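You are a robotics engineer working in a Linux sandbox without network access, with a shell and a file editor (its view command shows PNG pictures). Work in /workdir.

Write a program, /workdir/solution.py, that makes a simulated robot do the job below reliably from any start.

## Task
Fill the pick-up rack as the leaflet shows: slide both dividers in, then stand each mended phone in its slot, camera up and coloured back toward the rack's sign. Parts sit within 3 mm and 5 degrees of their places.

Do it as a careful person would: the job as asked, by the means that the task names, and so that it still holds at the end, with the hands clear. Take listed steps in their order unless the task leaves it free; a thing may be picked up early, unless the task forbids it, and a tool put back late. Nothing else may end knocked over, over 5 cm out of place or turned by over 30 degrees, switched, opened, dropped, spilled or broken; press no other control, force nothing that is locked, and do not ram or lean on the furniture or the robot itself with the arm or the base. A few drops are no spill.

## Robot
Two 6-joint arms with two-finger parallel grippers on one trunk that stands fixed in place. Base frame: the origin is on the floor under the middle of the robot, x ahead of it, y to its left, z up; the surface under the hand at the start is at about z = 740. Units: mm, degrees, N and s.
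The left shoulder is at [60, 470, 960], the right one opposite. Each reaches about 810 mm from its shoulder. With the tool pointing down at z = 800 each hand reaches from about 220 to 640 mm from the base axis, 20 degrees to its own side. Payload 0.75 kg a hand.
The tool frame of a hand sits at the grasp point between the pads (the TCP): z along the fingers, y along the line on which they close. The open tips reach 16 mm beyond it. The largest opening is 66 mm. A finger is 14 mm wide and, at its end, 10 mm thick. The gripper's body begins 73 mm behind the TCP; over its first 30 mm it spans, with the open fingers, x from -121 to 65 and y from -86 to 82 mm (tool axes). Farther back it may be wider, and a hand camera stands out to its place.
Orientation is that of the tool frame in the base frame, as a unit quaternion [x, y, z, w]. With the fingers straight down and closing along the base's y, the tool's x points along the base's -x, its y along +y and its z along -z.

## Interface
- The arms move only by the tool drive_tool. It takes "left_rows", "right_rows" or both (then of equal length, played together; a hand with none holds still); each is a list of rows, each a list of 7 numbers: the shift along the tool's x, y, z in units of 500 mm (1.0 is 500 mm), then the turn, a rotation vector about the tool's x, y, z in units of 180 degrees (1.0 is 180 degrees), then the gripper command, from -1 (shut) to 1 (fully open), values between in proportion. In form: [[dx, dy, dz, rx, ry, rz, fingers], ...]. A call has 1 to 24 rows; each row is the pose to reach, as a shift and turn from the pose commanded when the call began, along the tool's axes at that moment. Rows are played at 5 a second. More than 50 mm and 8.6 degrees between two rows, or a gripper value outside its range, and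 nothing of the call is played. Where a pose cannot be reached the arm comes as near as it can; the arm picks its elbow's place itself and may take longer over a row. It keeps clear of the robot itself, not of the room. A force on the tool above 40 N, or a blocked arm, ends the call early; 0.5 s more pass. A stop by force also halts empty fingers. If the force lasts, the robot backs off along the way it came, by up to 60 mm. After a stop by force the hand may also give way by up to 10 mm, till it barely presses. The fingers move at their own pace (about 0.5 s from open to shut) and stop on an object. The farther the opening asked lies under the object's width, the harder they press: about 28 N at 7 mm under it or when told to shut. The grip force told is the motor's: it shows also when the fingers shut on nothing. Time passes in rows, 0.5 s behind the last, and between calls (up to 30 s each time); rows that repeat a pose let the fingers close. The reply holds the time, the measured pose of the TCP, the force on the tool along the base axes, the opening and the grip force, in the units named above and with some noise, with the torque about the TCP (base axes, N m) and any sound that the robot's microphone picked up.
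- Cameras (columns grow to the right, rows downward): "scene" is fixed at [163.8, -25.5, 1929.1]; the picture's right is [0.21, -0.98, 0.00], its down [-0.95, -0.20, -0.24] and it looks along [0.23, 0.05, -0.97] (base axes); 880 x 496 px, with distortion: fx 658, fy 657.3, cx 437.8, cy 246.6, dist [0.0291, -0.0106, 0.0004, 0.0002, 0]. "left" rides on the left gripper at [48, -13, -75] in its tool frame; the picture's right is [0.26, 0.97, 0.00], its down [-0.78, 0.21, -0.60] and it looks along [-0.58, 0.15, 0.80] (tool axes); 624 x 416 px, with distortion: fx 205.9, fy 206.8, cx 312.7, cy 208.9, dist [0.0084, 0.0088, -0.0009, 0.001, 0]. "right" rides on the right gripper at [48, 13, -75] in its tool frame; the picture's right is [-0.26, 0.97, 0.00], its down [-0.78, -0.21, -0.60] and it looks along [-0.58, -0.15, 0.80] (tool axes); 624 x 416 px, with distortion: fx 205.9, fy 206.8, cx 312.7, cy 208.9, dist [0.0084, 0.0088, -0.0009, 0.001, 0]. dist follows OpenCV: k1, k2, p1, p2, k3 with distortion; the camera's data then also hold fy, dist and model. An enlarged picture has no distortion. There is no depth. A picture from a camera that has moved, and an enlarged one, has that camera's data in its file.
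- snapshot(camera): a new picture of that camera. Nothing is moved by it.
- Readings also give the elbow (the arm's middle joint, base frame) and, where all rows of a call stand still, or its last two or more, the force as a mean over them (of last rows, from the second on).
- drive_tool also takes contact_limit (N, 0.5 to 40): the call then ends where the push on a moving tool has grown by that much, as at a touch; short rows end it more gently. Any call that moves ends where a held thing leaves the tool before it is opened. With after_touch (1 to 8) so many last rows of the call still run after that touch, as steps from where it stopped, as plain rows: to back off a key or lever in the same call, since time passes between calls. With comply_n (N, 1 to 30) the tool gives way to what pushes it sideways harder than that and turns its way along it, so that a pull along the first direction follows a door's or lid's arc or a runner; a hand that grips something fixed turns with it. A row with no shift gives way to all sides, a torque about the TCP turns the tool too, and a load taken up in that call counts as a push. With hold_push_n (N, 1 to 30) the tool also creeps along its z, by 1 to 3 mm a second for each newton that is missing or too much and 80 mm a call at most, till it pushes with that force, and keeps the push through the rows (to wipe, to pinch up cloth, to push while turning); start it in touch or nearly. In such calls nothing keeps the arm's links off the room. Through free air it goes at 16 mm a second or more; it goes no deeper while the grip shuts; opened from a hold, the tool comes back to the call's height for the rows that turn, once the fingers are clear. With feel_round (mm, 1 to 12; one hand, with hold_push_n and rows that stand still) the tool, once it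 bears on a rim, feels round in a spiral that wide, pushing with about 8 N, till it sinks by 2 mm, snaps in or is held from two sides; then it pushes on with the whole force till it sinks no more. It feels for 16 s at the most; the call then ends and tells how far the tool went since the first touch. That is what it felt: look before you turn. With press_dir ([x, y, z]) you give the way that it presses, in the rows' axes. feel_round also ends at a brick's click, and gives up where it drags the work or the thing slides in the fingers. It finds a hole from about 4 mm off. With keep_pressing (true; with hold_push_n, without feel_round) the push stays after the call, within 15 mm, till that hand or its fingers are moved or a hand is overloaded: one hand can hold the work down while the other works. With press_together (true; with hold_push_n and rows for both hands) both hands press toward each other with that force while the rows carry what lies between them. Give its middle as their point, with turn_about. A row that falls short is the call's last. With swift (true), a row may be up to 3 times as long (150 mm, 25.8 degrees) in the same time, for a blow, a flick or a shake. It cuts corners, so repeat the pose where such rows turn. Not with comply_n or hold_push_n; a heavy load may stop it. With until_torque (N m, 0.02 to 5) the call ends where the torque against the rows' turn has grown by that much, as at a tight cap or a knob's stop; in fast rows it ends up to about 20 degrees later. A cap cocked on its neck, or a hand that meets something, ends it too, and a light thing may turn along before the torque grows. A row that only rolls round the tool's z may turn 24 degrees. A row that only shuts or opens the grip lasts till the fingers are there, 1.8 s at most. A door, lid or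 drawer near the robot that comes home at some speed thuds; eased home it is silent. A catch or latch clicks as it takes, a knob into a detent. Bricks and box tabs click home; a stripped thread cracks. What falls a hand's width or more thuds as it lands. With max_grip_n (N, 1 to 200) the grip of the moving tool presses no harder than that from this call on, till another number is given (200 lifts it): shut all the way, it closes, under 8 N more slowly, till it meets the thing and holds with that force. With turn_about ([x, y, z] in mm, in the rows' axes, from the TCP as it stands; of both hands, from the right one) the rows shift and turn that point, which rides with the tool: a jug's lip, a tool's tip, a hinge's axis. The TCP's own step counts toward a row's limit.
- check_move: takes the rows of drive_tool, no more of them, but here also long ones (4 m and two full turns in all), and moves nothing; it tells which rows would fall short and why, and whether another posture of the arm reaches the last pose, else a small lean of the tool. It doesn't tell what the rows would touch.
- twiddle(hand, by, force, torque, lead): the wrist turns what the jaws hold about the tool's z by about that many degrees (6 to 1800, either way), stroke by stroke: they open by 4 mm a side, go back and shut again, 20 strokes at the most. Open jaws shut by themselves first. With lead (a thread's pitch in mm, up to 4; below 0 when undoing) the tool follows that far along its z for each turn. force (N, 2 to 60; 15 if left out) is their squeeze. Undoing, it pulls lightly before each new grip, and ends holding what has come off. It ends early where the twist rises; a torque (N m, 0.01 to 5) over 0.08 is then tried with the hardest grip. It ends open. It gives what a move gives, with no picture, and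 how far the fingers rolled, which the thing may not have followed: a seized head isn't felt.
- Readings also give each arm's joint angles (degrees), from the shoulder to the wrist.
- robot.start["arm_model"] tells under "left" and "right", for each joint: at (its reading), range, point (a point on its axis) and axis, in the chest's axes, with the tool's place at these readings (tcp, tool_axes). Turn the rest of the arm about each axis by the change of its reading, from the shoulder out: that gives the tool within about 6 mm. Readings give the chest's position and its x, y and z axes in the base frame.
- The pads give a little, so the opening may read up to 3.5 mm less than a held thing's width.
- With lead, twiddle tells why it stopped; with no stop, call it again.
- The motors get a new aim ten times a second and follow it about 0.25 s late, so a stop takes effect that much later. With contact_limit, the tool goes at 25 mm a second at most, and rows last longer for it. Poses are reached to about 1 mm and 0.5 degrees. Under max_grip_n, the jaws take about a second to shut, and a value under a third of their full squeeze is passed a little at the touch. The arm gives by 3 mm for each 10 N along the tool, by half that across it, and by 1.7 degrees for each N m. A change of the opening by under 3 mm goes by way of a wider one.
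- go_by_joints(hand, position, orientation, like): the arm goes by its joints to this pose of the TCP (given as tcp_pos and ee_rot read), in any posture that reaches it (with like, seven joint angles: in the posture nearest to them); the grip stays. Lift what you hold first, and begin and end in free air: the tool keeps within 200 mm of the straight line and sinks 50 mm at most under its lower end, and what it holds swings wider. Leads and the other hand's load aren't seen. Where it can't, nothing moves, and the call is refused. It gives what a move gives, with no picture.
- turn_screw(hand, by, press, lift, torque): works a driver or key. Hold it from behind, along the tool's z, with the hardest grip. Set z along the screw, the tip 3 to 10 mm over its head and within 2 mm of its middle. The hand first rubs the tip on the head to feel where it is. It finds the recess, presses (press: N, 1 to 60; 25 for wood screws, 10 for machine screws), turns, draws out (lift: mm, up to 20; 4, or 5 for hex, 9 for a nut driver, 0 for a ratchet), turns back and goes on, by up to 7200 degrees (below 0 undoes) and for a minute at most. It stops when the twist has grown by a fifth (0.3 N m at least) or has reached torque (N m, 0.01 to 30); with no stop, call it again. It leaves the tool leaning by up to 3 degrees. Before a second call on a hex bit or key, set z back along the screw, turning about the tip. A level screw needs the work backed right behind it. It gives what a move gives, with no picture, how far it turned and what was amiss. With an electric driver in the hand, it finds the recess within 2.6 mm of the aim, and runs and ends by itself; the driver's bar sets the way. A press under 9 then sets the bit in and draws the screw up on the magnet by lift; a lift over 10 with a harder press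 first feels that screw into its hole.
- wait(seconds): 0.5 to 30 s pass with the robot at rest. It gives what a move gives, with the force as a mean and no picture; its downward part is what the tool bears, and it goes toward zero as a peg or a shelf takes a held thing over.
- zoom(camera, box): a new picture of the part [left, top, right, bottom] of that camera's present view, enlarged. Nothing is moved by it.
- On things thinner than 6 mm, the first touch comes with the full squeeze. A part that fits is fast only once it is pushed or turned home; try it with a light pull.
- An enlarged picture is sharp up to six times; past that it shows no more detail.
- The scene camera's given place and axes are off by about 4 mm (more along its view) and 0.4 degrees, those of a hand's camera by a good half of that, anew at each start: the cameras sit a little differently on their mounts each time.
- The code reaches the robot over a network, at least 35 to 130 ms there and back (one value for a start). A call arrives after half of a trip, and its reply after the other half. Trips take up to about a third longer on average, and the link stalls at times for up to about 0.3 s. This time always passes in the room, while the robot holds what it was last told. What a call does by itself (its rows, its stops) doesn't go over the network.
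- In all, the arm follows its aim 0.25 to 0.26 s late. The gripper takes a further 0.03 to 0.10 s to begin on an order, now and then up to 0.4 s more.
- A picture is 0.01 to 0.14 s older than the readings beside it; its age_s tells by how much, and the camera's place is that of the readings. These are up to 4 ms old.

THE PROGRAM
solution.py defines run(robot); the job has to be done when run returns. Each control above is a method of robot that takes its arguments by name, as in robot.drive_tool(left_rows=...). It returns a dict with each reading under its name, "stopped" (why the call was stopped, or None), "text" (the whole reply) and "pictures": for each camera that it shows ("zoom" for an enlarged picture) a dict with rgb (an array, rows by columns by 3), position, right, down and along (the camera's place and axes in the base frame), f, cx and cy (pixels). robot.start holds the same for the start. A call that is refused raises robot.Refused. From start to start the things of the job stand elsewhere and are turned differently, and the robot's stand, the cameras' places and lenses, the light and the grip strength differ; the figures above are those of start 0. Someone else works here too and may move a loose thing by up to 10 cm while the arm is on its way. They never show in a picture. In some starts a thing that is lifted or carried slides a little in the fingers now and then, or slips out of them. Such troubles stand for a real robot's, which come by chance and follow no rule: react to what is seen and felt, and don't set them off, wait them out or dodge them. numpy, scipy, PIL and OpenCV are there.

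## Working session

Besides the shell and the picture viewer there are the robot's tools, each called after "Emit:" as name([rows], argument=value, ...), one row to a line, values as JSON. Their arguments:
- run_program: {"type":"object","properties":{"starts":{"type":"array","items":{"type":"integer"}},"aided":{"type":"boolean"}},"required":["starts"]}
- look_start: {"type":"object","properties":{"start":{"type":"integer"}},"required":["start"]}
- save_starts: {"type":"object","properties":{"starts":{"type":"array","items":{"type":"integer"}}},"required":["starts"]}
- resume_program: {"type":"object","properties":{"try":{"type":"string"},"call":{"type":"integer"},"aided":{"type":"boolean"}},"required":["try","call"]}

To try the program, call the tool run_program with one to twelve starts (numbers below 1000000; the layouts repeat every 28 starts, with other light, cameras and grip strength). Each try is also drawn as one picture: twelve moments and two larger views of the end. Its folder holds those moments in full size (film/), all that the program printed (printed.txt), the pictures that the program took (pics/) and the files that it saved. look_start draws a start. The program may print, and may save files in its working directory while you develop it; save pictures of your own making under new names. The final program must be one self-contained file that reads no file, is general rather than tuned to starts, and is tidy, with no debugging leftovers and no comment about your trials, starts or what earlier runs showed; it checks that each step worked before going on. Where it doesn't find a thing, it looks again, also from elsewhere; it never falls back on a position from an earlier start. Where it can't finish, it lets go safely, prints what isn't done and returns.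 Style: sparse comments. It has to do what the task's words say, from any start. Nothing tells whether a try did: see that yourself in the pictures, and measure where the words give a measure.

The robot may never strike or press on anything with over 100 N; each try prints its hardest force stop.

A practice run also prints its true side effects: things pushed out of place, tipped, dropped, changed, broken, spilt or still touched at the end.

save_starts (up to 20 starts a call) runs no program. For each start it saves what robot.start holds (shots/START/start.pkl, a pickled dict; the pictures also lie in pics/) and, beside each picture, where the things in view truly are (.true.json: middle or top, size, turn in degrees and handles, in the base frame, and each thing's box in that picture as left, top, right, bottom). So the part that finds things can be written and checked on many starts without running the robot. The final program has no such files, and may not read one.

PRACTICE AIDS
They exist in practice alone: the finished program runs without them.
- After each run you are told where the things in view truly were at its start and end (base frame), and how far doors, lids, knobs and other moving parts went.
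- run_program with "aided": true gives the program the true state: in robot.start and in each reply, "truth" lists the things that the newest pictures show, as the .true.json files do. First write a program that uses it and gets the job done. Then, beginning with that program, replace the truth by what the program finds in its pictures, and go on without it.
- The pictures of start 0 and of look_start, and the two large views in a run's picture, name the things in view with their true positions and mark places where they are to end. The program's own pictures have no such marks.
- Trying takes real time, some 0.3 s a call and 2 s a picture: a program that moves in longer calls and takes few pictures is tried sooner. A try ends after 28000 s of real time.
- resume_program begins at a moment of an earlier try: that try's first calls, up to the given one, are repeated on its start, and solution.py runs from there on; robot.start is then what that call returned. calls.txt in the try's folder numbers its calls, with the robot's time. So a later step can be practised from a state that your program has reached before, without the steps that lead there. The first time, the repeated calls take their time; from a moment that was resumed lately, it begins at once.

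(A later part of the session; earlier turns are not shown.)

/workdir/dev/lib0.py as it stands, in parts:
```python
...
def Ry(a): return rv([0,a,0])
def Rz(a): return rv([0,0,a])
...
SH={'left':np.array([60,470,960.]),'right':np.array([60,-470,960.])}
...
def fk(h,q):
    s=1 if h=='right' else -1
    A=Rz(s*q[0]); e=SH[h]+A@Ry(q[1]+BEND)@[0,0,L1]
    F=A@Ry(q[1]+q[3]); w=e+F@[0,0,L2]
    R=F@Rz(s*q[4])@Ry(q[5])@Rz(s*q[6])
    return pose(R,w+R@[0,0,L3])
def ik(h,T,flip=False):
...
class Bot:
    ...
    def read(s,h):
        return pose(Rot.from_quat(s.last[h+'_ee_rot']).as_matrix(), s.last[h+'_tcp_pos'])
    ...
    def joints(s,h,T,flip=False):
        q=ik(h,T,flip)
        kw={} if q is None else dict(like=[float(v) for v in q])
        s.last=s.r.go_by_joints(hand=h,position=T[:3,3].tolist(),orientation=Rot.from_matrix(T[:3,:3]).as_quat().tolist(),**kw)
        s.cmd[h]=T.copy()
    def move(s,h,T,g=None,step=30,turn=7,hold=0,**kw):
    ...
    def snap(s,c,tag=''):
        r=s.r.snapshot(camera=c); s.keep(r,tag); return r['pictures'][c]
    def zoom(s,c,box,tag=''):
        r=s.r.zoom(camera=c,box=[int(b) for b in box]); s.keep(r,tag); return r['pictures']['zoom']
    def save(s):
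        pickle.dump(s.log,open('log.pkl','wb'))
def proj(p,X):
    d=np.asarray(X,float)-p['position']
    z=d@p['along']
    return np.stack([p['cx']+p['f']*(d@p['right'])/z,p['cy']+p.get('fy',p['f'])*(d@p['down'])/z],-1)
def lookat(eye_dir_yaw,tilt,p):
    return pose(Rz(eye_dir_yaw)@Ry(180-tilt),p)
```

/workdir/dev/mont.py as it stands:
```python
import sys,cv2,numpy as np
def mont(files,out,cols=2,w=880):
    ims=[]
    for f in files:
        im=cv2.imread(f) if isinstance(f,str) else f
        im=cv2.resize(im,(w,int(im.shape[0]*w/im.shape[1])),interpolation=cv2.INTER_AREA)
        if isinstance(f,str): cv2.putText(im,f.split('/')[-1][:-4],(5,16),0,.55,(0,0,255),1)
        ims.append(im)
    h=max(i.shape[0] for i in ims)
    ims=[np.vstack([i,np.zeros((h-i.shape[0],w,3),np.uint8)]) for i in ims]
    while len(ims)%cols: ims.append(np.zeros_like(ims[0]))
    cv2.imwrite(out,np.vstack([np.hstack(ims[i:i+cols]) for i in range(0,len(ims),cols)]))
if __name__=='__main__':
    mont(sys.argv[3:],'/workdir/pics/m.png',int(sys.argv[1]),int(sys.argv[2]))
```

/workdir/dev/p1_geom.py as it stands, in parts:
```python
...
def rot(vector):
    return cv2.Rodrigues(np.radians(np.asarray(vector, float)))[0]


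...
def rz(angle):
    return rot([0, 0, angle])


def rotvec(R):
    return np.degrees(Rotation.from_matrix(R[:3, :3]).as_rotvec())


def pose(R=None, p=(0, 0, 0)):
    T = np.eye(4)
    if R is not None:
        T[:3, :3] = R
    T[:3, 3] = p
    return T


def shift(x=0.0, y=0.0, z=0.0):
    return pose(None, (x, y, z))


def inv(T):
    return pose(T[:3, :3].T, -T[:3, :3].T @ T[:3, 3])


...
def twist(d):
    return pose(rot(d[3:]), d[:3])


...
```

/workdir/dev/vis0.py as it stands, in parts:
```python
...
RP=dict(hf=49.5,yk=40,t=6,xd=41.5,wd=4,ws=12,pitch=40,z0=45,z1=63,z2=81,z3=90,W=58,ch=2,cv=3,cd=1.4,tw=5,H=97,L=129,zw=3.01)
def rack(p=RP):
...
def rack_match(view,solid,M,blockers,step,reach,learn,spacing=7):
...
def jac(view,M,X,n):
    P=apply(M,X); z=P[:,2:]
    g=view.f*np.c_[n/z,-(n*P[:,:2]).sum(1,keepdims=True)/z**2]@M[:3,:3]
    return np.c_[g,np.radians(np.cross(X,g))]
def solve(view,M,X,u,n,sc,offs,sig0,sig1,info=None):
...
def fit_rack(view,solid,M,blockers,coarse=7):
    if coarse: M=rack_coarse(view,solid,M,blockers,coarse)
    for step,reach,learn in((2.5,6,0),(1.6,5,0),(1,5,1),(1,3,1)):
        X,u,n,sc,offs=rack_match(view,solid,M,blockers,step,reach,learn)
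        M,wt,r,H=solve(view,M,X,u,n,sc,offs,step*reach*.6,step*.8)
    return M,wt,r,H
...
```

View /workdir/pics/m.png

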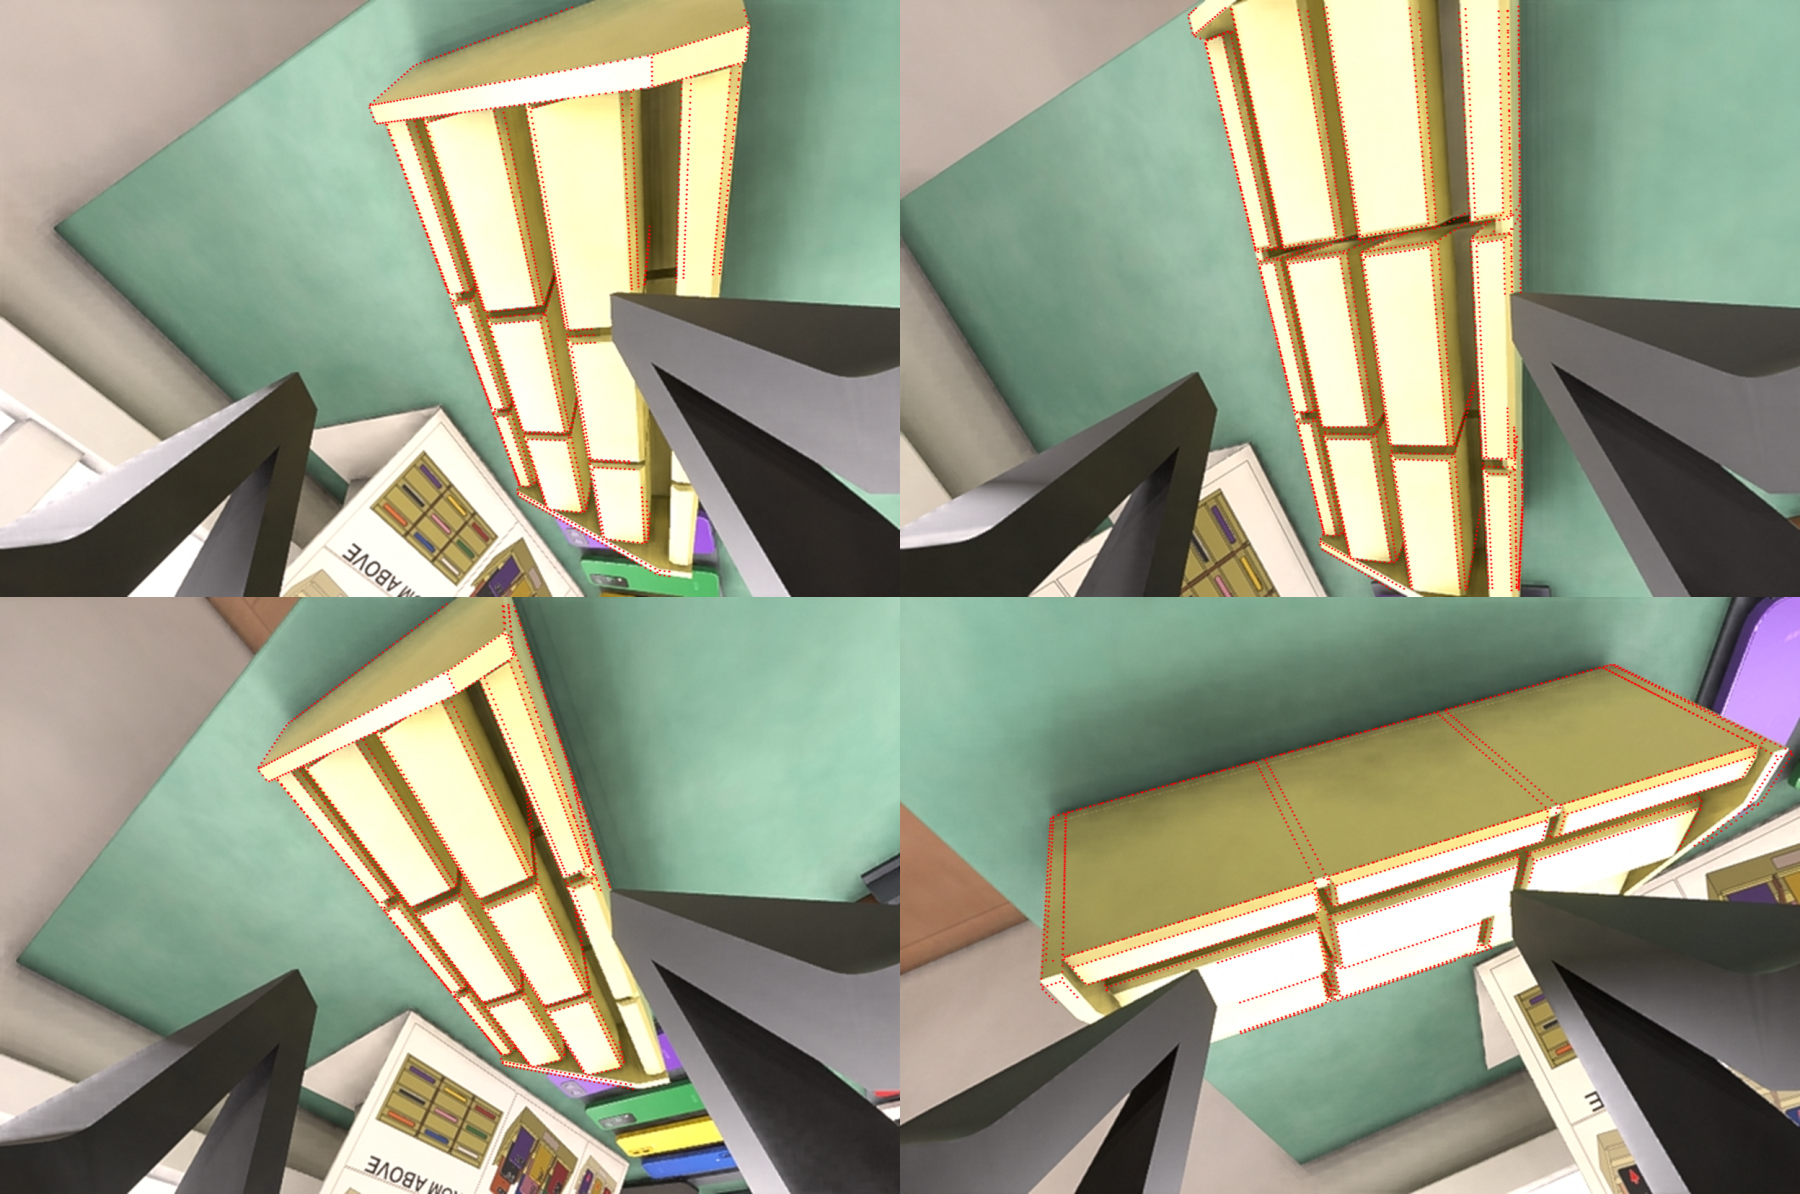

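```bash
cd /workdir/dev; cat > ba1.py <<'E'
from vis0 import *
import pickle
np.set_printoptions(suppress=True,linewidth=200,precision=1)
V=pickle.load(open('views4.pkl','rb'))
P=dict(RP); names=[k for k in P if k not in('L',)]
Ms=[x[1] for x in V]
for it in range(7):
    S=rack(P); dV=[]
    for k in names:
        Q=dict(P); Q[k]+=.01; dV.append((rack(Q).points-S.points)/.01)
    dV=np.array(dV)
    ia=np.linalg.norm(S.edges[:,0,None]-S.points,axis=2).argmin(1); ib=np.linalg.norm(S.edges[:,1,None]-S.points,axis=2).argmin(1)
    HH=np.eye(len(names))*2.; gg=np.zeros(len(names)); st=[]
    for j,(v,_,bl,*_r) in enumerate(V):
        M=Ms[j]
        X,u,n,sc,offs=rack_match(v,S,M,bl,1,4,1)
        M,wt,r,H=solve(v,M,X,u,n,sc,offs,2,1.0); Ms[j]=M
        a,b=S.edges[:,0],S.edges[:,1]; d=b-a
        k=np.clip(((X[:,None]-a)*d).sum(-1)/(d*d).sum(-1),0,1); e=np.linalg.norm(a+k[...,None]*d-X[:,None],axis=2).argmin(1); k=k[np.arange(len(X)),e][:,None]
        J=jac(v,M,X,n); G=np.einsum('pnc,nc->np',dV[:,ia[e]]*(1-k)+dV[:,ib[e]]*k,J[:,:3])
        B=J.T@(G*wt[:,None]); Hi=np.linalg.inv(H)
        HH+=G.T@(G*wt[:,None])-B.T@Hi@B; gg+=G.T@(wt*r)-B.T@Hi@(J.T@(wt*r)); st.append((wt.mean(),np.sqrt((wt*r*r).sum()/wt.sum())))
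    d=np.linalg.solve(HH,gg)
    for k,x in zip(names,d): P[k]+=1.3*x
    print(np.mean(st,0).round(3).tolist(),{k:round(float(v),2) for k,v in P.items()})
pickle.dump(P,open('rp.pkl','wb'))
E
python3 ba1.py
```

```text
[0.794, 0.616] {'hf': 46.45, 'yk': 40.29, 't': 6.31, 'xd': 41.68, 'wd': 4.38, 'ws': 12.23, 'pitch': 40.05, 'z0': 42.49, 'z1': 60.66, 'z2': 78.55, 'z3': 89.28, 'W': 58.41, 'ch': 2.12, 'cv': 2.89, 'cd': 1.3, 'tw': 4.53, 'H': 93.12, 'L': 129.0, 'zw': 2.86}
[0.8, 0.433] {'hf': 46.22, 'yk': 40.2, 't': 6.29, 'xd': 41.76, 'wd': 4.56, 'ws': 12.33, 'pitch': 40.07, 'z0': 42.51, 'z1': 60.69, 'z2': 78.69, 'z3': 89.53, 'W': 58.39, 'ch': 2.19, 'cv': 2.95, 'cd': 1.25, 'tw': 4.05, 'H': 93.47, 'L': 129.0, 'zw': 2.66}
[0.818, 0.365] {'hf': 46.63, 'yk': 40.07, 't': 6.32, 'xd': 41.72, 'wd': 4.62, 'ws': 12.23, 'pitch': 39.99, 'z0': 42.71, 'z1': 60.75, 'z2': 78.63, 'z3': 89.3, 'W': 58.28, 'ch': 2.2, 'cv': 2.84, 'cd': 1.24, 'tw': 3.66, 'H': 93.39, 'L': 129.0, 'zw': 2.65}
[0.817, 0.363] {'hf': 46.63, 'yk': 40.08, 't': 6.29, 'xd': 41.72, 'wd': 4.63, 'ws': 12.24, 'pitch': 39.99, 'z0': 42.66, 'z1': 60.7, 'z2': 78.6, 'z3': 89.3, 'W': 58.29, 'ch': 2.22, 'cv': 2.76, 'cd': 1.25, 'tw': 3.5, 'H': 93.4, 'L': 129.0, 'zw': 2.65}
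[0.822, 0.352] {'hf': 46.62, 'yk': 40.05, 't': 6.28, 'xd': 41.73, 'wd': 4.63, 'ws': 12.24, 'pitch': 39.97, 'z0': 42.68, 'z1': 60.75, 'z2': 78.69, 'z3': 89.43, 'W': 58.29, 'ch': 2.24, 'cv': 2.78, 'cd': 1.25, 'tw': 3.41, 'H': 93.51, 'L': 129.0, 'zw': 2.67}
[0.821, 0.344] {'hf': 46.62, 'yk': 40.08, 't': 6.28, 'xd': 41.73, 'wd': 4.61, 'ws': 12.24, 'pitch': 39.96, 'z0': 42.66, 'z1': 60.77, 'z2': 78.7, 'z3': 89.46, 'W': 58.29, 'ch': 2.25, 'cv': 2.76, 'cd': 1.25, 'tw': 3.36, 'H': 93.52, 'L': 129.0, 'zw': 2.62}
[0.821, 0.345] {'hf': 46.64, 'yk': 40.07, 't': 6.3, 'xd': 41.72, 'wd': 4.61, 'ws': 12.24, 'pitch': 39.95, 'z0': 42.76, 'z1': 60.81, 'z2': 78.69, 'z3': 89.45, 'W': 58.26, 'ch': 2.26, 'cv': 2.72, 'cd': 1.26, 'tw': 3.35, 'H': 93.55, 'L': 129.0, 'zw': 2.64}
```

```bash
cd /workdir/dev; cat > cal1.py <<'E'
from vis0 import *
import pickle, lib0
np.set_printoptions(suppress=True,linewidth=200,precision=2)
V=pickle.load(open('views4.pkl','rb')); P=pickle.load(open('rp.pkl','rb')); S=rack(P)
D=[]
for v,M,bl,T,C,l in V:
    M,wt,r,H=fit_rack(v,S,M,bl,0)
    D.append((lib0.ik('right',T),T,C,M,wt.mean()))
pickle.dump(D,open('cal4.pkl','wb'))
print(np.array([d[4] for d in D]))
E
python3 cal1.py; cat > cal2.py <<'E'
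from vis0 import *
import pickle, lib0
np.set_printoptions(suppress=True,linewidth=200,precision=2)
D=[d for d in pickle.load(open('cal4.pkl','rb')) if d[4]>.7]
RK=pose(rz(83),[576,-218,743.5])
def run(name,model,n):
    def res(x):
        r=[]
        for q,T,C,M,w in D:
            Tt=model(q,T,x[9:]); K=RK@twist([x[6],x[7],0,0,0,x[8]])
            obs=K@inv(M)@inv(C@twist(x[:6]))
            r+=list(obs[:3,3]-Tt[:3,3])+list(3*rotvec(obs[:3,:3]@Tt[:3,:3].T))
        return np.r_[r,x[:3]*.3,x[3:6]*2,x[6:9]*2,x[9:]*.03]
    s=least_squares(res,np.zeros(9+n),loss='soft_l1'); r=s.fun[:6*len(D)].reshape(-1,6)
    print(name,'rms',np.sqrt((r**2).mean(0))/[1,1,1,3,3,3],'\n  cam',s.x[:6],'rack',s.x[6:9],'par',s.x[9:]); return r
run('const base',lambda q,T,x:pose(rot(x[3:])@T[:3,:3],T[:3,3]+x[:3]),6)
def jm(q,T,x):
    q=q.copy(); q[[0,1,3,4,5,6]]+=x[:6]; return lib0.fk('right',q)
run('joint',jm,6)
run('joint+shift',lambda q,T,x:shift(*x[6:9])@jm(q,T,x),9)
run('joint+base',lambda q,T,x:shift(60,-470,960)@twist(x[6:12])@shift(-60,470,-960)@jm(q,T,x),12)
r=run('jointrot,const pos',lambda q,T,x:pose(jm(q,T,x)[:3,:3],T[:3,3]+x[6:9]),9)
E
python3 cal2.py
```

```text
[0.84 0.76 0.84 0.87 0.82 0.87 0.71 0.87 0.88 0.79 0.8  0.79 0.88 0.88 0.88 0.87 0.82 0.8  0.88 0.7  0.64 0.89 0.88 0.88 0.61 0.54 0.88 0.78 0.81 0.88]
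const base rms [1.55 1.06 2.73 0.41 0.29 0.59] 
  cam [-0.79  3.45 -1.52  0.24  0.05 -0.18] rack [-0.    0.   -1.19] par [ 0.39  1.66 -4.43  3.42 -0.33 -3.4 ]
joint rms [0.64 0.58 0.57 0.11 0.1  0.12] 
  cam [-0.68 -0.46  3.44  0.06  0.15  0.13] rack [ 0.54 -6.23 -0.71] par [-0.88 -0.14  0.09  2.26 -1.68  1.66]
joint+shift rms [0.61 0.43 0.58 0.1  0.1  0.06] 
  cam [-0.59  0.37  2.75  0.11  0.15  0.12] rack [ 0.   -0.   -0.01] par [-0.23 -0.09 -0.36  2.28 -1.36  1.56 -4.13 -6.28 -2.95]
joint+base rms [0.56 0.4  0.52 0.08 0.08 0.05] 
  cam [-0.69  0.26  2.93  0.09  0.12  0.09] rack [ 0.   -0.   -0.01] par [-0.15 -0.03 -0.47  2.15 -1.36  1.49 -5.09 -5.58 -2.36  0.17  0.16 -0.16]
jointrot,const pos rms [1.55 1.06 2.73 0.09 0.09 0.06] 
  cam [-0.95  3.23 -1.54  0.1   0.12  0.1 ] rack [-0.    0.   -1.19] par [-1.3  -0.21 -0.21  2.31 -1.38  1.66  0.39  1.65 -4.43]
```

```bash
cd /workdir/dev; python3 - <<'E'
from lib0 import *
for s,uv in ((3,(790,48)),(3,(760,10)),(8,(845,48)),(8,(810,0))):
    p=pickle.load(open(f'../shots/{s}/start.pkl','rb'))['pictures']['scene']
    d=p['along']+p['right']*(uv[0]-p['cx'])/p['f']+p['down']*(uv[1]-p['cy'])/p['f']
    print([ (p['position']+d*(z-p['position'][2])/d[2]).round() for z in (740,900)])
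E
cat > e3.py <<'E'
def run(robot):
    b=Bot(robot); t0=time.time(); rng=np.random.default_rng(1)
    PARK={'left':lookat(45,0,[290,700,1030]),'right':lookat(-45,0,[290,-700,1030])}
    def go(h,T):
        for k in range(2):
            try: b.joints(h,T); return True
            except robot.Refused as e: print('refused',h,T[:3,3],e)
        return False
    def up(h,z=1000):
        T=b.cmd[h].copy(); 
        if T[2,3]<z-20:
            T[2,3]=z; T[:2,3]+=(SH[h]-T[:3,3])[:2]*.12; b.move(h,T,step=45)
    for h in SH: up(h,1030); go(h,PARK[h])
    sc=b.snap('scene','scene'); truth=b.log[-1]['reply']['truth']
    def sz(P,tag,cam='scene',p=sc,m=4):
        u=proj(p,P); lo=np.maximum(u.min(0)-m,0); hi=np.minimum(u.max(0)+m,p['rgb'].shape[1::-1])
        return b.zoom(cam,[*lo,*hi],tag)
    def rect(x0,x1,y0,y1,z=750): return [(x,y,z) for x in(x0,x1) for y in(y0,y1)]
    sz(rect(250,780,-560,480),'all')
    for y in (-400,-50,300): sz(rect(260,770,y-190,y+190),'tile')
    rack=[t for t in truth if t['name']=='pick-up rack'][0]; c=np.array(rack['centre']); RK=pose(Rz(rack['yaw']),c)
    corners=np.array([(x,y,z) for x in(-129,129) for y in(-58,58) for z in(-48,48)])@RK[:3,:3].T+c
    sz(corners,'rack')
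    dv=[t for t in truth if t['name']=='rack divider']; dc=np.mean([t['centre'] for t in dv],0)
    sz(np.array(rect(-70,70,-70,70,0))+dc,'div')
    todo={'left':[],'right':[]}
    for t in truth:
        if 'mended' not in t['name']: continue
        p=np.array(t['centre']); best=None
        for h in SH:
            for fl in(90,270):
                for tilt in range(0,46,5):
                    T=lookat(t['yaw']+fl,tilt,p); T[:3,3]-=T[:3,2]*65
                    q=ik(h,T)
                    if q is None or q[3]<30 or q[5]<15 or abs(q[6])>110: continue
                    if np.hypot(*(T[:2,3]-dc[:2]))<170 or np.hypot(*(T[:2,3]-c[:2]))<230: continue
                    cost=tilt+(h=='right')*15
                    if best is None or cost<best[0]: best=(cost,h,T)
        if best: todo[best[1]].append((t,best[2]))
    def cam_of(h):
        T=b.read(h); s=1 if h=='right' else -1; R=T[:3,:3]
        return dict(position=T[:3,3]+R@[48,13*s,-75],right=R@[-.26*s,.97,0],down=R@[-.78,-.21*s,-.6],along=R@[-.58,-.15*s,.8],f=206,cx=312,cy=208,rgb=np.zeros((416,624)))
    for h in SH:
        for t,T in todo[h]:
            U=T.copy(); U[:3,3]-=T[:3,2]*110
            if ik(h,U) is None: U[:2,3]+=(SH[h]-U[:3,3])[:2]*.06
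            if not go(h,U): continue
            b.move(h,T,step=45); b.zoom(h,[110,10,514,280],'phone '+h+' '+t['name'].split()[0])
            b.move(h,U,step=45)
        up(h)
        n=0; tries=0
        while n<5 and tries<20000:
            tries+=1
            aim=c+[0,0,20]
            if h=='right': p=aim+rng.uniform([-200,-200,130],[50,150,230])
            else: p=rng.uniform([300,0,950],[550,300,1050])
            z=(aim-p)/np.linalg.norm(aim-p); y=np.cross(z,rng.normal(size=3)); y/=np.linalg.norm(y)
            T=pose(np.c_[np.cross(y,z),y,z]@Ry(10),p); q=ik(h,T)
            if q is None or q[3]<42 or q[5]>115 or q[5]<20 or abs(q[6])>165 or abs(q[4])>120 or p[0]>600: continue
            if not go(h,T): continue
            sz(corners,'cal '+h,h,cam_of(h),25); n+=1
        if h=='right':
            for yaw,tilt,off in((dv[0]['yaw']+90,10,[0,0,125]),(40,20,[-10,-20,130])):
                if go(h,lookat(yaw,tilt,dc+off)): b.zoom(h,[150,20,474,236],'divh')
            up(h)
        go(h,PARK[h])
    print('real',time.time()-t0)
    b.save()
E
cat lib0.py e3.py > ../solution.py
```

```text
[array([  313., -1174.,   740.]), array([ 290., -947.,  900.])]
[array([  464., -1236.,   740.]), array([ 418., -999.,  900.])]
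[array([  362., -1267.,   740.]), array([  319., -1096.,   900.])]
[array([  528., -1303.,   740.]), array([  466., -1128.,   900.])]
```

Emit:
run_program(starts=[0,2,3,4], aided=true)

```text
start 0: the program ran to its end; ended at 74 s after 66 calls; force stops 0; side effects: none; picture: runs/005_start0/film.png
truly, at the start (base frame, mm): pick-up rack middle [576.0, -218.0, 788.0], turned 83.0 degrees; rack divider middle [350.0, -47.0, 796.0], turned -76.0 degrees; rack divider middle [360.0, -85.0, 796.0], turned -76.0 degrees; white mended phone middle [344.0, 251.0, 755.0], turned -89.0 degrees; blue mended phone middle [592.0, 277.0, 755.0], turned 87.0 degrees; orange mended phone middle [341.0, 71.0, 755.0], turned -90.0 degrees; green mended phone middle [591.0, 97.0, 755.0], turned -92.0 degrees; pink mended phone middle [295.0, 369.0, 754.0], turned 180.0 degrees; black mended phone middle [679.0, 368.0, 751.0], turned -83.0 degrees; red mended phone middle [342.0, 161.0, 755.0], turned 90.0 degrees; yellow mended phone middle [592.0, 187.0, 755.0], turned -92.0 degrees; purple mended phone middle [591.0, 7.0, 755.0], turned -88.0 degrees; mailer right front ear middle [317.0, 755.0, 741.0], turned to -0.0 degrees (shut 90.0, open 0.0); mailer right wall top middle [405.0, 708.0, 741.0], turned to 0.0 degrees (shut 90.0, open 0.0); mailer right outer wall middle [405.0, 744.0, 741.0], turned to -0.0 degrees (shut 90.0, open 0.0); mailer right inner wall middle [405.0, 673.0, 741.0], turned to 0.0 degrees (shut 90.0, open 0.0)
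truly, at the end (base frame, mm): pick-up rack middle [576.0, -218.0, 788.0], turned 83.0 degrees; rack divider middle [350.0, -47.0, 796.0], turned -76.0 degrees; rack divider middle [360.0, -85.0, 796.0], turned -76.0 degrees; white mended phone middle [344.0, 251.0, 755.0], turned -89.0 degrees; blue mended phone middle [592.0, 277.0, 755.0], turned 87.0 degrees; orange mended phone middle [341.0, 71.0, 755.0], turned -90.0 degrees; green mended phone middle [591.0, 97.0, 755.0], turned -92.0 degrees; pink mended phone middle [295.0, 369.0, 754.0], turned 180.0 degrees; black mended phone middle [679.0, 368.0, 751.0], turned -83.0 degrees; red mended phone middle [342.0, 161.0, 755.0], turned 90.0 degrees; yellow mended phone middle [592.0, 187.0, 755.0], turned -92.0 degrees; purple mended phone middle [591.0, 7.0, 755.0], turned -88.0 degrees; mailer right front ear middle [317.0, 755.0, 741.0], turned to -0.0 degrees (shut 90.0, open 0.0); mailer right wall top middle [405.0, 708.0, 741.0], turned to 0.0 degrees (shut 90.0, open 0.0); mailer right inner wall middle [405.0, 673.0, 741.0], turned to 0.0 degrees (shut 90.0, open 0.0); mailer right outer wall middle [405.0, 744.0, 741.0], turned to -0.0 degrees (shut 90.0, open 0.0)
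truly, parts that move: mailer right front ear turns from 90 (shut) to 0 (open) degrees: -0 at the start, -0 to -0 on the way, -0 at the end; mailer right wall top turns from 90 (shut) to 0 (open) degrees: 0 at the start, 0 to 0 on the way, 0 at the end; mailer right outer wall turns from 90 (shut) to 0 (open) degrees: -0 at the start, -0 to -0 on the way, -0 at the end; mailer right inner wall turns from 90 (shut) to 0 (open) degrees: 0 at the start, 0 to 0 on the way, 0 at the end
real 71.01256656646729

start 2: the program ran to its end; ended at 69 s after 66 calls; force stops 0; side effects: none; picture: runs/005_start2/film.png
truly, at the start (base frame, mm): pick-up rack middle [407.0, -388.0, 788.0], turned -33.0 degrees; rack divider middle [338.0, -192.0, 796.0], turned -93.0 degrees; rack divider middle [336.0, -232.0, 796.0], turned -93.0 degrees; white mended phone middle [370.0, 115.0, 755.0], turned -88.0 degrees; blue mended phone middle [576.0, 93.0, 755.0], turned 78.0 degrees; orange mended phone middle [370.0, -65.0, 755.0], turned -89.0 degrees; green mended phone middle [597.0, -68.0, 755.0], turned 53.0 degrees; pink mended phone middle [348.0, 227.0, 755.0], turned -170.0 degrees; black mended phone middle [682.0, 216.0, 750.0], turned -88.0 degrees; red mended phone middle [332.0, 21.0, 755.0], turned -86.0 degrees; yellow mended phone middle [517.0, -173.0, 755.0], turned -110.0 degrees; purple mended phone middle [631.0, -375.0, 744.0], turned 14.0 degrees; short phone mat middle [370.0, 70.0, 745.0], turned -90.0 degrees; long phone mat middle [561.0, 4.0, 745.0], turned -99.0 degrees; divider stand middle [337.0, -214.0, 752.0], turned -93.0 degrees; charger middle [328.0, 334.0, 750.0], turned -94.0 degrees
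truly, at the end (base frame, mm): pick-up rack middle [407.0, -388.0, 788.0], turned -33.0 degrees; rack divider middle [338.0, -192.0, 796.0], turned -93.0 degrees; rack divider middle [336.0, -232.0, 796.0], turned -93.0 degrees; white mended phone middle [370.0, 115.0, 755.0], turned -88.0 degrees; blue mended phone middle [576.0, 93.0, 755.0], turned 78.0 degrees; orange mended phone middle [370.0, -65.0, 755.0], turned -89.0 degrees; green mended phone middle [597.0, -68.0, 755.0], turned 53.0 degrees; pink mended phone middle [348.0, 227.0, 755.0], turned -170.0 degrees; black mended phone middle [682.0, 216.0, 750.0], turned -88.0 degrees; red mended phone middle [332.0, 21.0, 755.0], turned -86.0 degrees; yellow mended phone middle [517.0, -173.0, 755.0], turned -110.0 degrees; purple mended phone middle [631.0, -375.0, 744.0], turned 14.0 degrees; mailer front wall middle [316.0, 725.0, 741.0], turned to 0.0 degrees (shut 90.0, open 0.0); mailer right front ear middle [317.0, 605.0, 741.0], turned to -0.0 degrees (shut 90.0, open 0.0); mailer middle [405.0, 725.0, 741.0], turned -90.0 degrees; mailer right outer wall middle [405.0, 594.0, 741.0], turned to -0.0 degrees (shut 90.0, open 0.0)
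truly, parts that move: mailer front wall turns from 90 (shut) to 0 (open) degrees: 0 at the start, 0 to 0 on the way, 0 at the end; mailer right front ear turns from 90 (shut) to 0 (open) degrees: -0 at the start, -0 to -0 on the way, -0 at the end; mailer right outer wall turns from 90 (shut) to 0 (open) degrees: -0 at the start, -0 to -0 on the way, -0 at the end
real 68.51337218284607

start 3: the program ran to its end; ended at 74 s after 70 calls; force stops 0; side effects: none; picture: runs/005_start3/film.png
truly, at the start (base frame, mm): pick-up rack middle [512.0, -281.0, 788.0], turned 171.0 degrees; rack divider middle [332.0, -85.0, 796.0], turned -113.0 degrees; rack divider middle [317.0, -122.0, 796.0], turned -113.0 degrees; white mended phone middle [349.0, 253.0, 755.0], turned -87.0 degrees; blue mended phone middle [532.0, 265.0, 755.0], turned 87.0 degrees; orange mended phone middle [352.0, 73.0, 755.0], turned -88.0 degrees; green mended phone middle [582.0, 81.0, 755.0], turned -102.0 degrees; pink mended phone middle [333.0, 366.0, 754.0], turned 148.0 degrees; black mended phone middle [503.0, 413.0, 746.0], turned -90.0 degrees; red mended phone middle [350.0, 163.0, 755.0], turned 92.0 degrees; yellow mended phone middle [532.0, 175.0, 755.0], turned -92.0 degrees; purple mended phone middle [485.0, -115.0, 744.0], turned -22.0 degrees; short phone mat middle [350.0, 208.0, 745.0], turned -89.0 degrees; long phone mat middle [532.0, 175.0, 745.0], turned -90.0 degrees; divider stand middle [324.0, -105.0, 752.0], turned -113.0 degrees; charger middle [328.0, 484.0, 750.0], turned -94.0 degrees
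truly, at the end (base frame, mm): pick-up rack middle [512.0, -281.0, 788.0], turned 171.0 degrees; rack divider middle [332.0, -85.0, 796.0], turned -113.0 degrees; rack divider middle [317.0, -122.0, 796.0], turned -113.0 degrees; white mended phone middle [349.0, 253.0, 755.0], turned -87.0 degrees; blue mended phone middle [532.0, 265.0, 755.0], turned 87.0 degrees; orange mended phone middle [352.0, 73.0, 755.0], turned -88.0 degrees; green mended phone middle [582.0, 81.0, 755.0], turned -102.0 degrees; pink mended phone middle [333.0, 366.0, 754.0], turned 148.0 degrees; black mended phone middle [503.0, 413.0, 746.0], turned -90.0 degrees; red mended phone middle [350.0, 163.0, 755.0], turned 92.0 degrees; yellow mended phone middle [532.0, 175.0, 755.0], turned -92.0 degrees; purple mended phone middle [485.0, -115.0, 744.0], turned -22.0 degrees; mailer right wall top middle [405.0, 708.0, 741.0], turned to 0.0 degrees (shut 90.0, open 0.0); mailer right inner wall middle [405.0, 673.0, 741.0], turned to 0.0 degrees (shut 90.0, open 0.0); mailer right outer wall middle [405.0, 744.0, 741.0], turned to -0.0 degrees (shut 90.0, open 0.0); wrapped phone middle [370.0, 575.0, 748.0], turned -88.0 degrees
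truly, parts that move: mailer right wall top turns from 90 (shut) to 0 (open) degrees: 0 at the start, 0 to 0 on the way, 0 at the end; mailer right inner wall turns from 90 (shut) to 0 (open) degrees: 0 at the start, 0 to 0 on the way, 0 at the end; mailer right outer wall turns from 90 (shut) to 0 (open) degrees: -0 at the start, -0 to -0 on the way, -0 at the end
real 71.26522517204285

start 4: the program ran to its end; ended at 81 s after 75 calls; force stops 0; side effects: none; picture: runs/005_start4/film.png
truly, at the start (base frame, mm): pick-up rack middle [542.0, -399.0, 788.0], turned 24.0 degrees; rack divider middle [408.0, -107.0, 796.0], turned -113.0 degrees; rack divider middle [392.0, -144.0, 796.0], turned -113.0 degrees; white mended phone middle [368.0, 161.0, 755.0], turned -71.0 degrees; blue mended phone middle [626.0, 123.0, 755.0], turned 85.0 degrees; orange mended phone middle [321.0, -305.0, 744.0], turned 15.0 degrees; green mended phone middle [619.0, -56.0, 755.0], turned -94.0 degrees; pink mended phone middle [341.0, 247.0, 755.0], turned -71.0 degrees; black mended phone middle [708.0, 237.0, 751.0], turned -80.0 degrees; red mended phone middle [395.0, 75.0, 755.0], turned 108.0 degrees; yellow mended phone middle [623.0, 33.0, 755.0], turned -94.0 degrees; purple mended phone middle [582.0, -166.0, 754.0], turned -96.0 degrees; short phone mat middle [381.0, 118.0, 745.0], turned -73.0 degrees; divider stand middle [399.0, -127.0, 752.0], turned -113.0 degrees; long phone mat middle [623.0, 33.0, 745.0], turned -92.0 degrees; charger middle [328.0, 334.0, 750.0], turned -94.0 degrees
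truly, at the end (base frame, mm): pick-up rack middle [542.0, -399.0, 788.0], turned 24.0 degrees; rack divider middle [408.0, -107.0, 796.0], turned -113.0 degrees; rack divider middle [392.0, -144.0, 796.0], turned -113.0 degrees; white mended phone middle [368.0, 161.0, 755.0], turned -71.0 degrees; blue mended phone middle [626.0, 123.0, 755.0], turned 85.0 degrees; orange mended phone middle [321.0, -305.0, 744.0], turned 15.0 degrees; green mended phone middle [619.0, -56.0, 755.0], turned -94.0 degrees; pink mended phone middle [341.0, 247.0, 755.0], turned -71.0 degrees; black mended phone middle [708.0, 237.0, 751.0], turned -80.0 degrees; red mended phone middle [395.0, 75.0, 755.0], turned 108.0 degrees; yellow mended phone middle [623.0, 33.0, 755.0], turned -94.0 degrees; purple mended phone middle [582.0, -166.0, 754.0], turned -96.0 degrees; mailer front wall middle [316.0, 725.0, 741.0], turned to 0.0 degrees (shut 90.0, open 0.0); mailer right front ear middle [317.0, 605.0, 741.0], turned to -0.0 degrees (shut 90.0, open 0.0); mailer middle [405.0, 725.0, 741.0], turned -90.0 degrees; mailer right outer wall middle [405.0, 594.0, 741.0], turned to -0.0 degrees (shut 90.0, open 0.0)
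truly, parts that move: mailer front wall turns from 90 (shut) to 0 (open) degrees: 0 at the start, 0 to 0 on the way, 0 at the end; mailer right front ear turns from 90 (shut) to 0 (open) degrees: -0 at the start, -0 to -0 on the way, -0 at the end; mailer right outer wall turns from 90 (shut) to 0 (open) degrees: -0 at the start, -0 to -0 on the way, -0 at the end
real 76.33691811561584
```

```bash
cd /workdir; ls runs; grep -h -E "real|refused" runs/00[5-9]*/printed.txt | cut -c1-250; du -sh runs; df -h . | tail -1
```

```text
002_start0
003_start0
004_start0
005_start0
005_start2
005_start3
005_start4
real 71.01256656646729
real 68.51337218284607
real 71.26522517204285
real 76.33691811561584
241M	runs
/dev/vda        252G  1.8G   80G   3% /
```

```bash
cd /workdir/dev; cat > data.py <<'E'
import pickle,glob,numpy as np
def logs(pat):
    for d in sorted(glob.glob(f'/workdir/runs/{pat}/log.pkl')):
        yield d.split('/')[-2],pickle.load(open(d,'rb'))
def pic(e): 
    P=e['reply']['pictures']; return P.get('zoom') or list(P.values())[0]
E
python3 - <<'E'
from data import *
from mont import mont
ims=[]
for n,L in logs('005*'):
    for e in L:
        if e['tag'].startswith('phone') and any(c in e['tag'] for c in('black','white','green','pink','yellow')): ims.append(pic(e)['rgb'][:,:,::-1].copy())
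print(len(ims)); mont(ims[:20],'/workdir/pics/m.png',4,480)
E
```

```text
20
```

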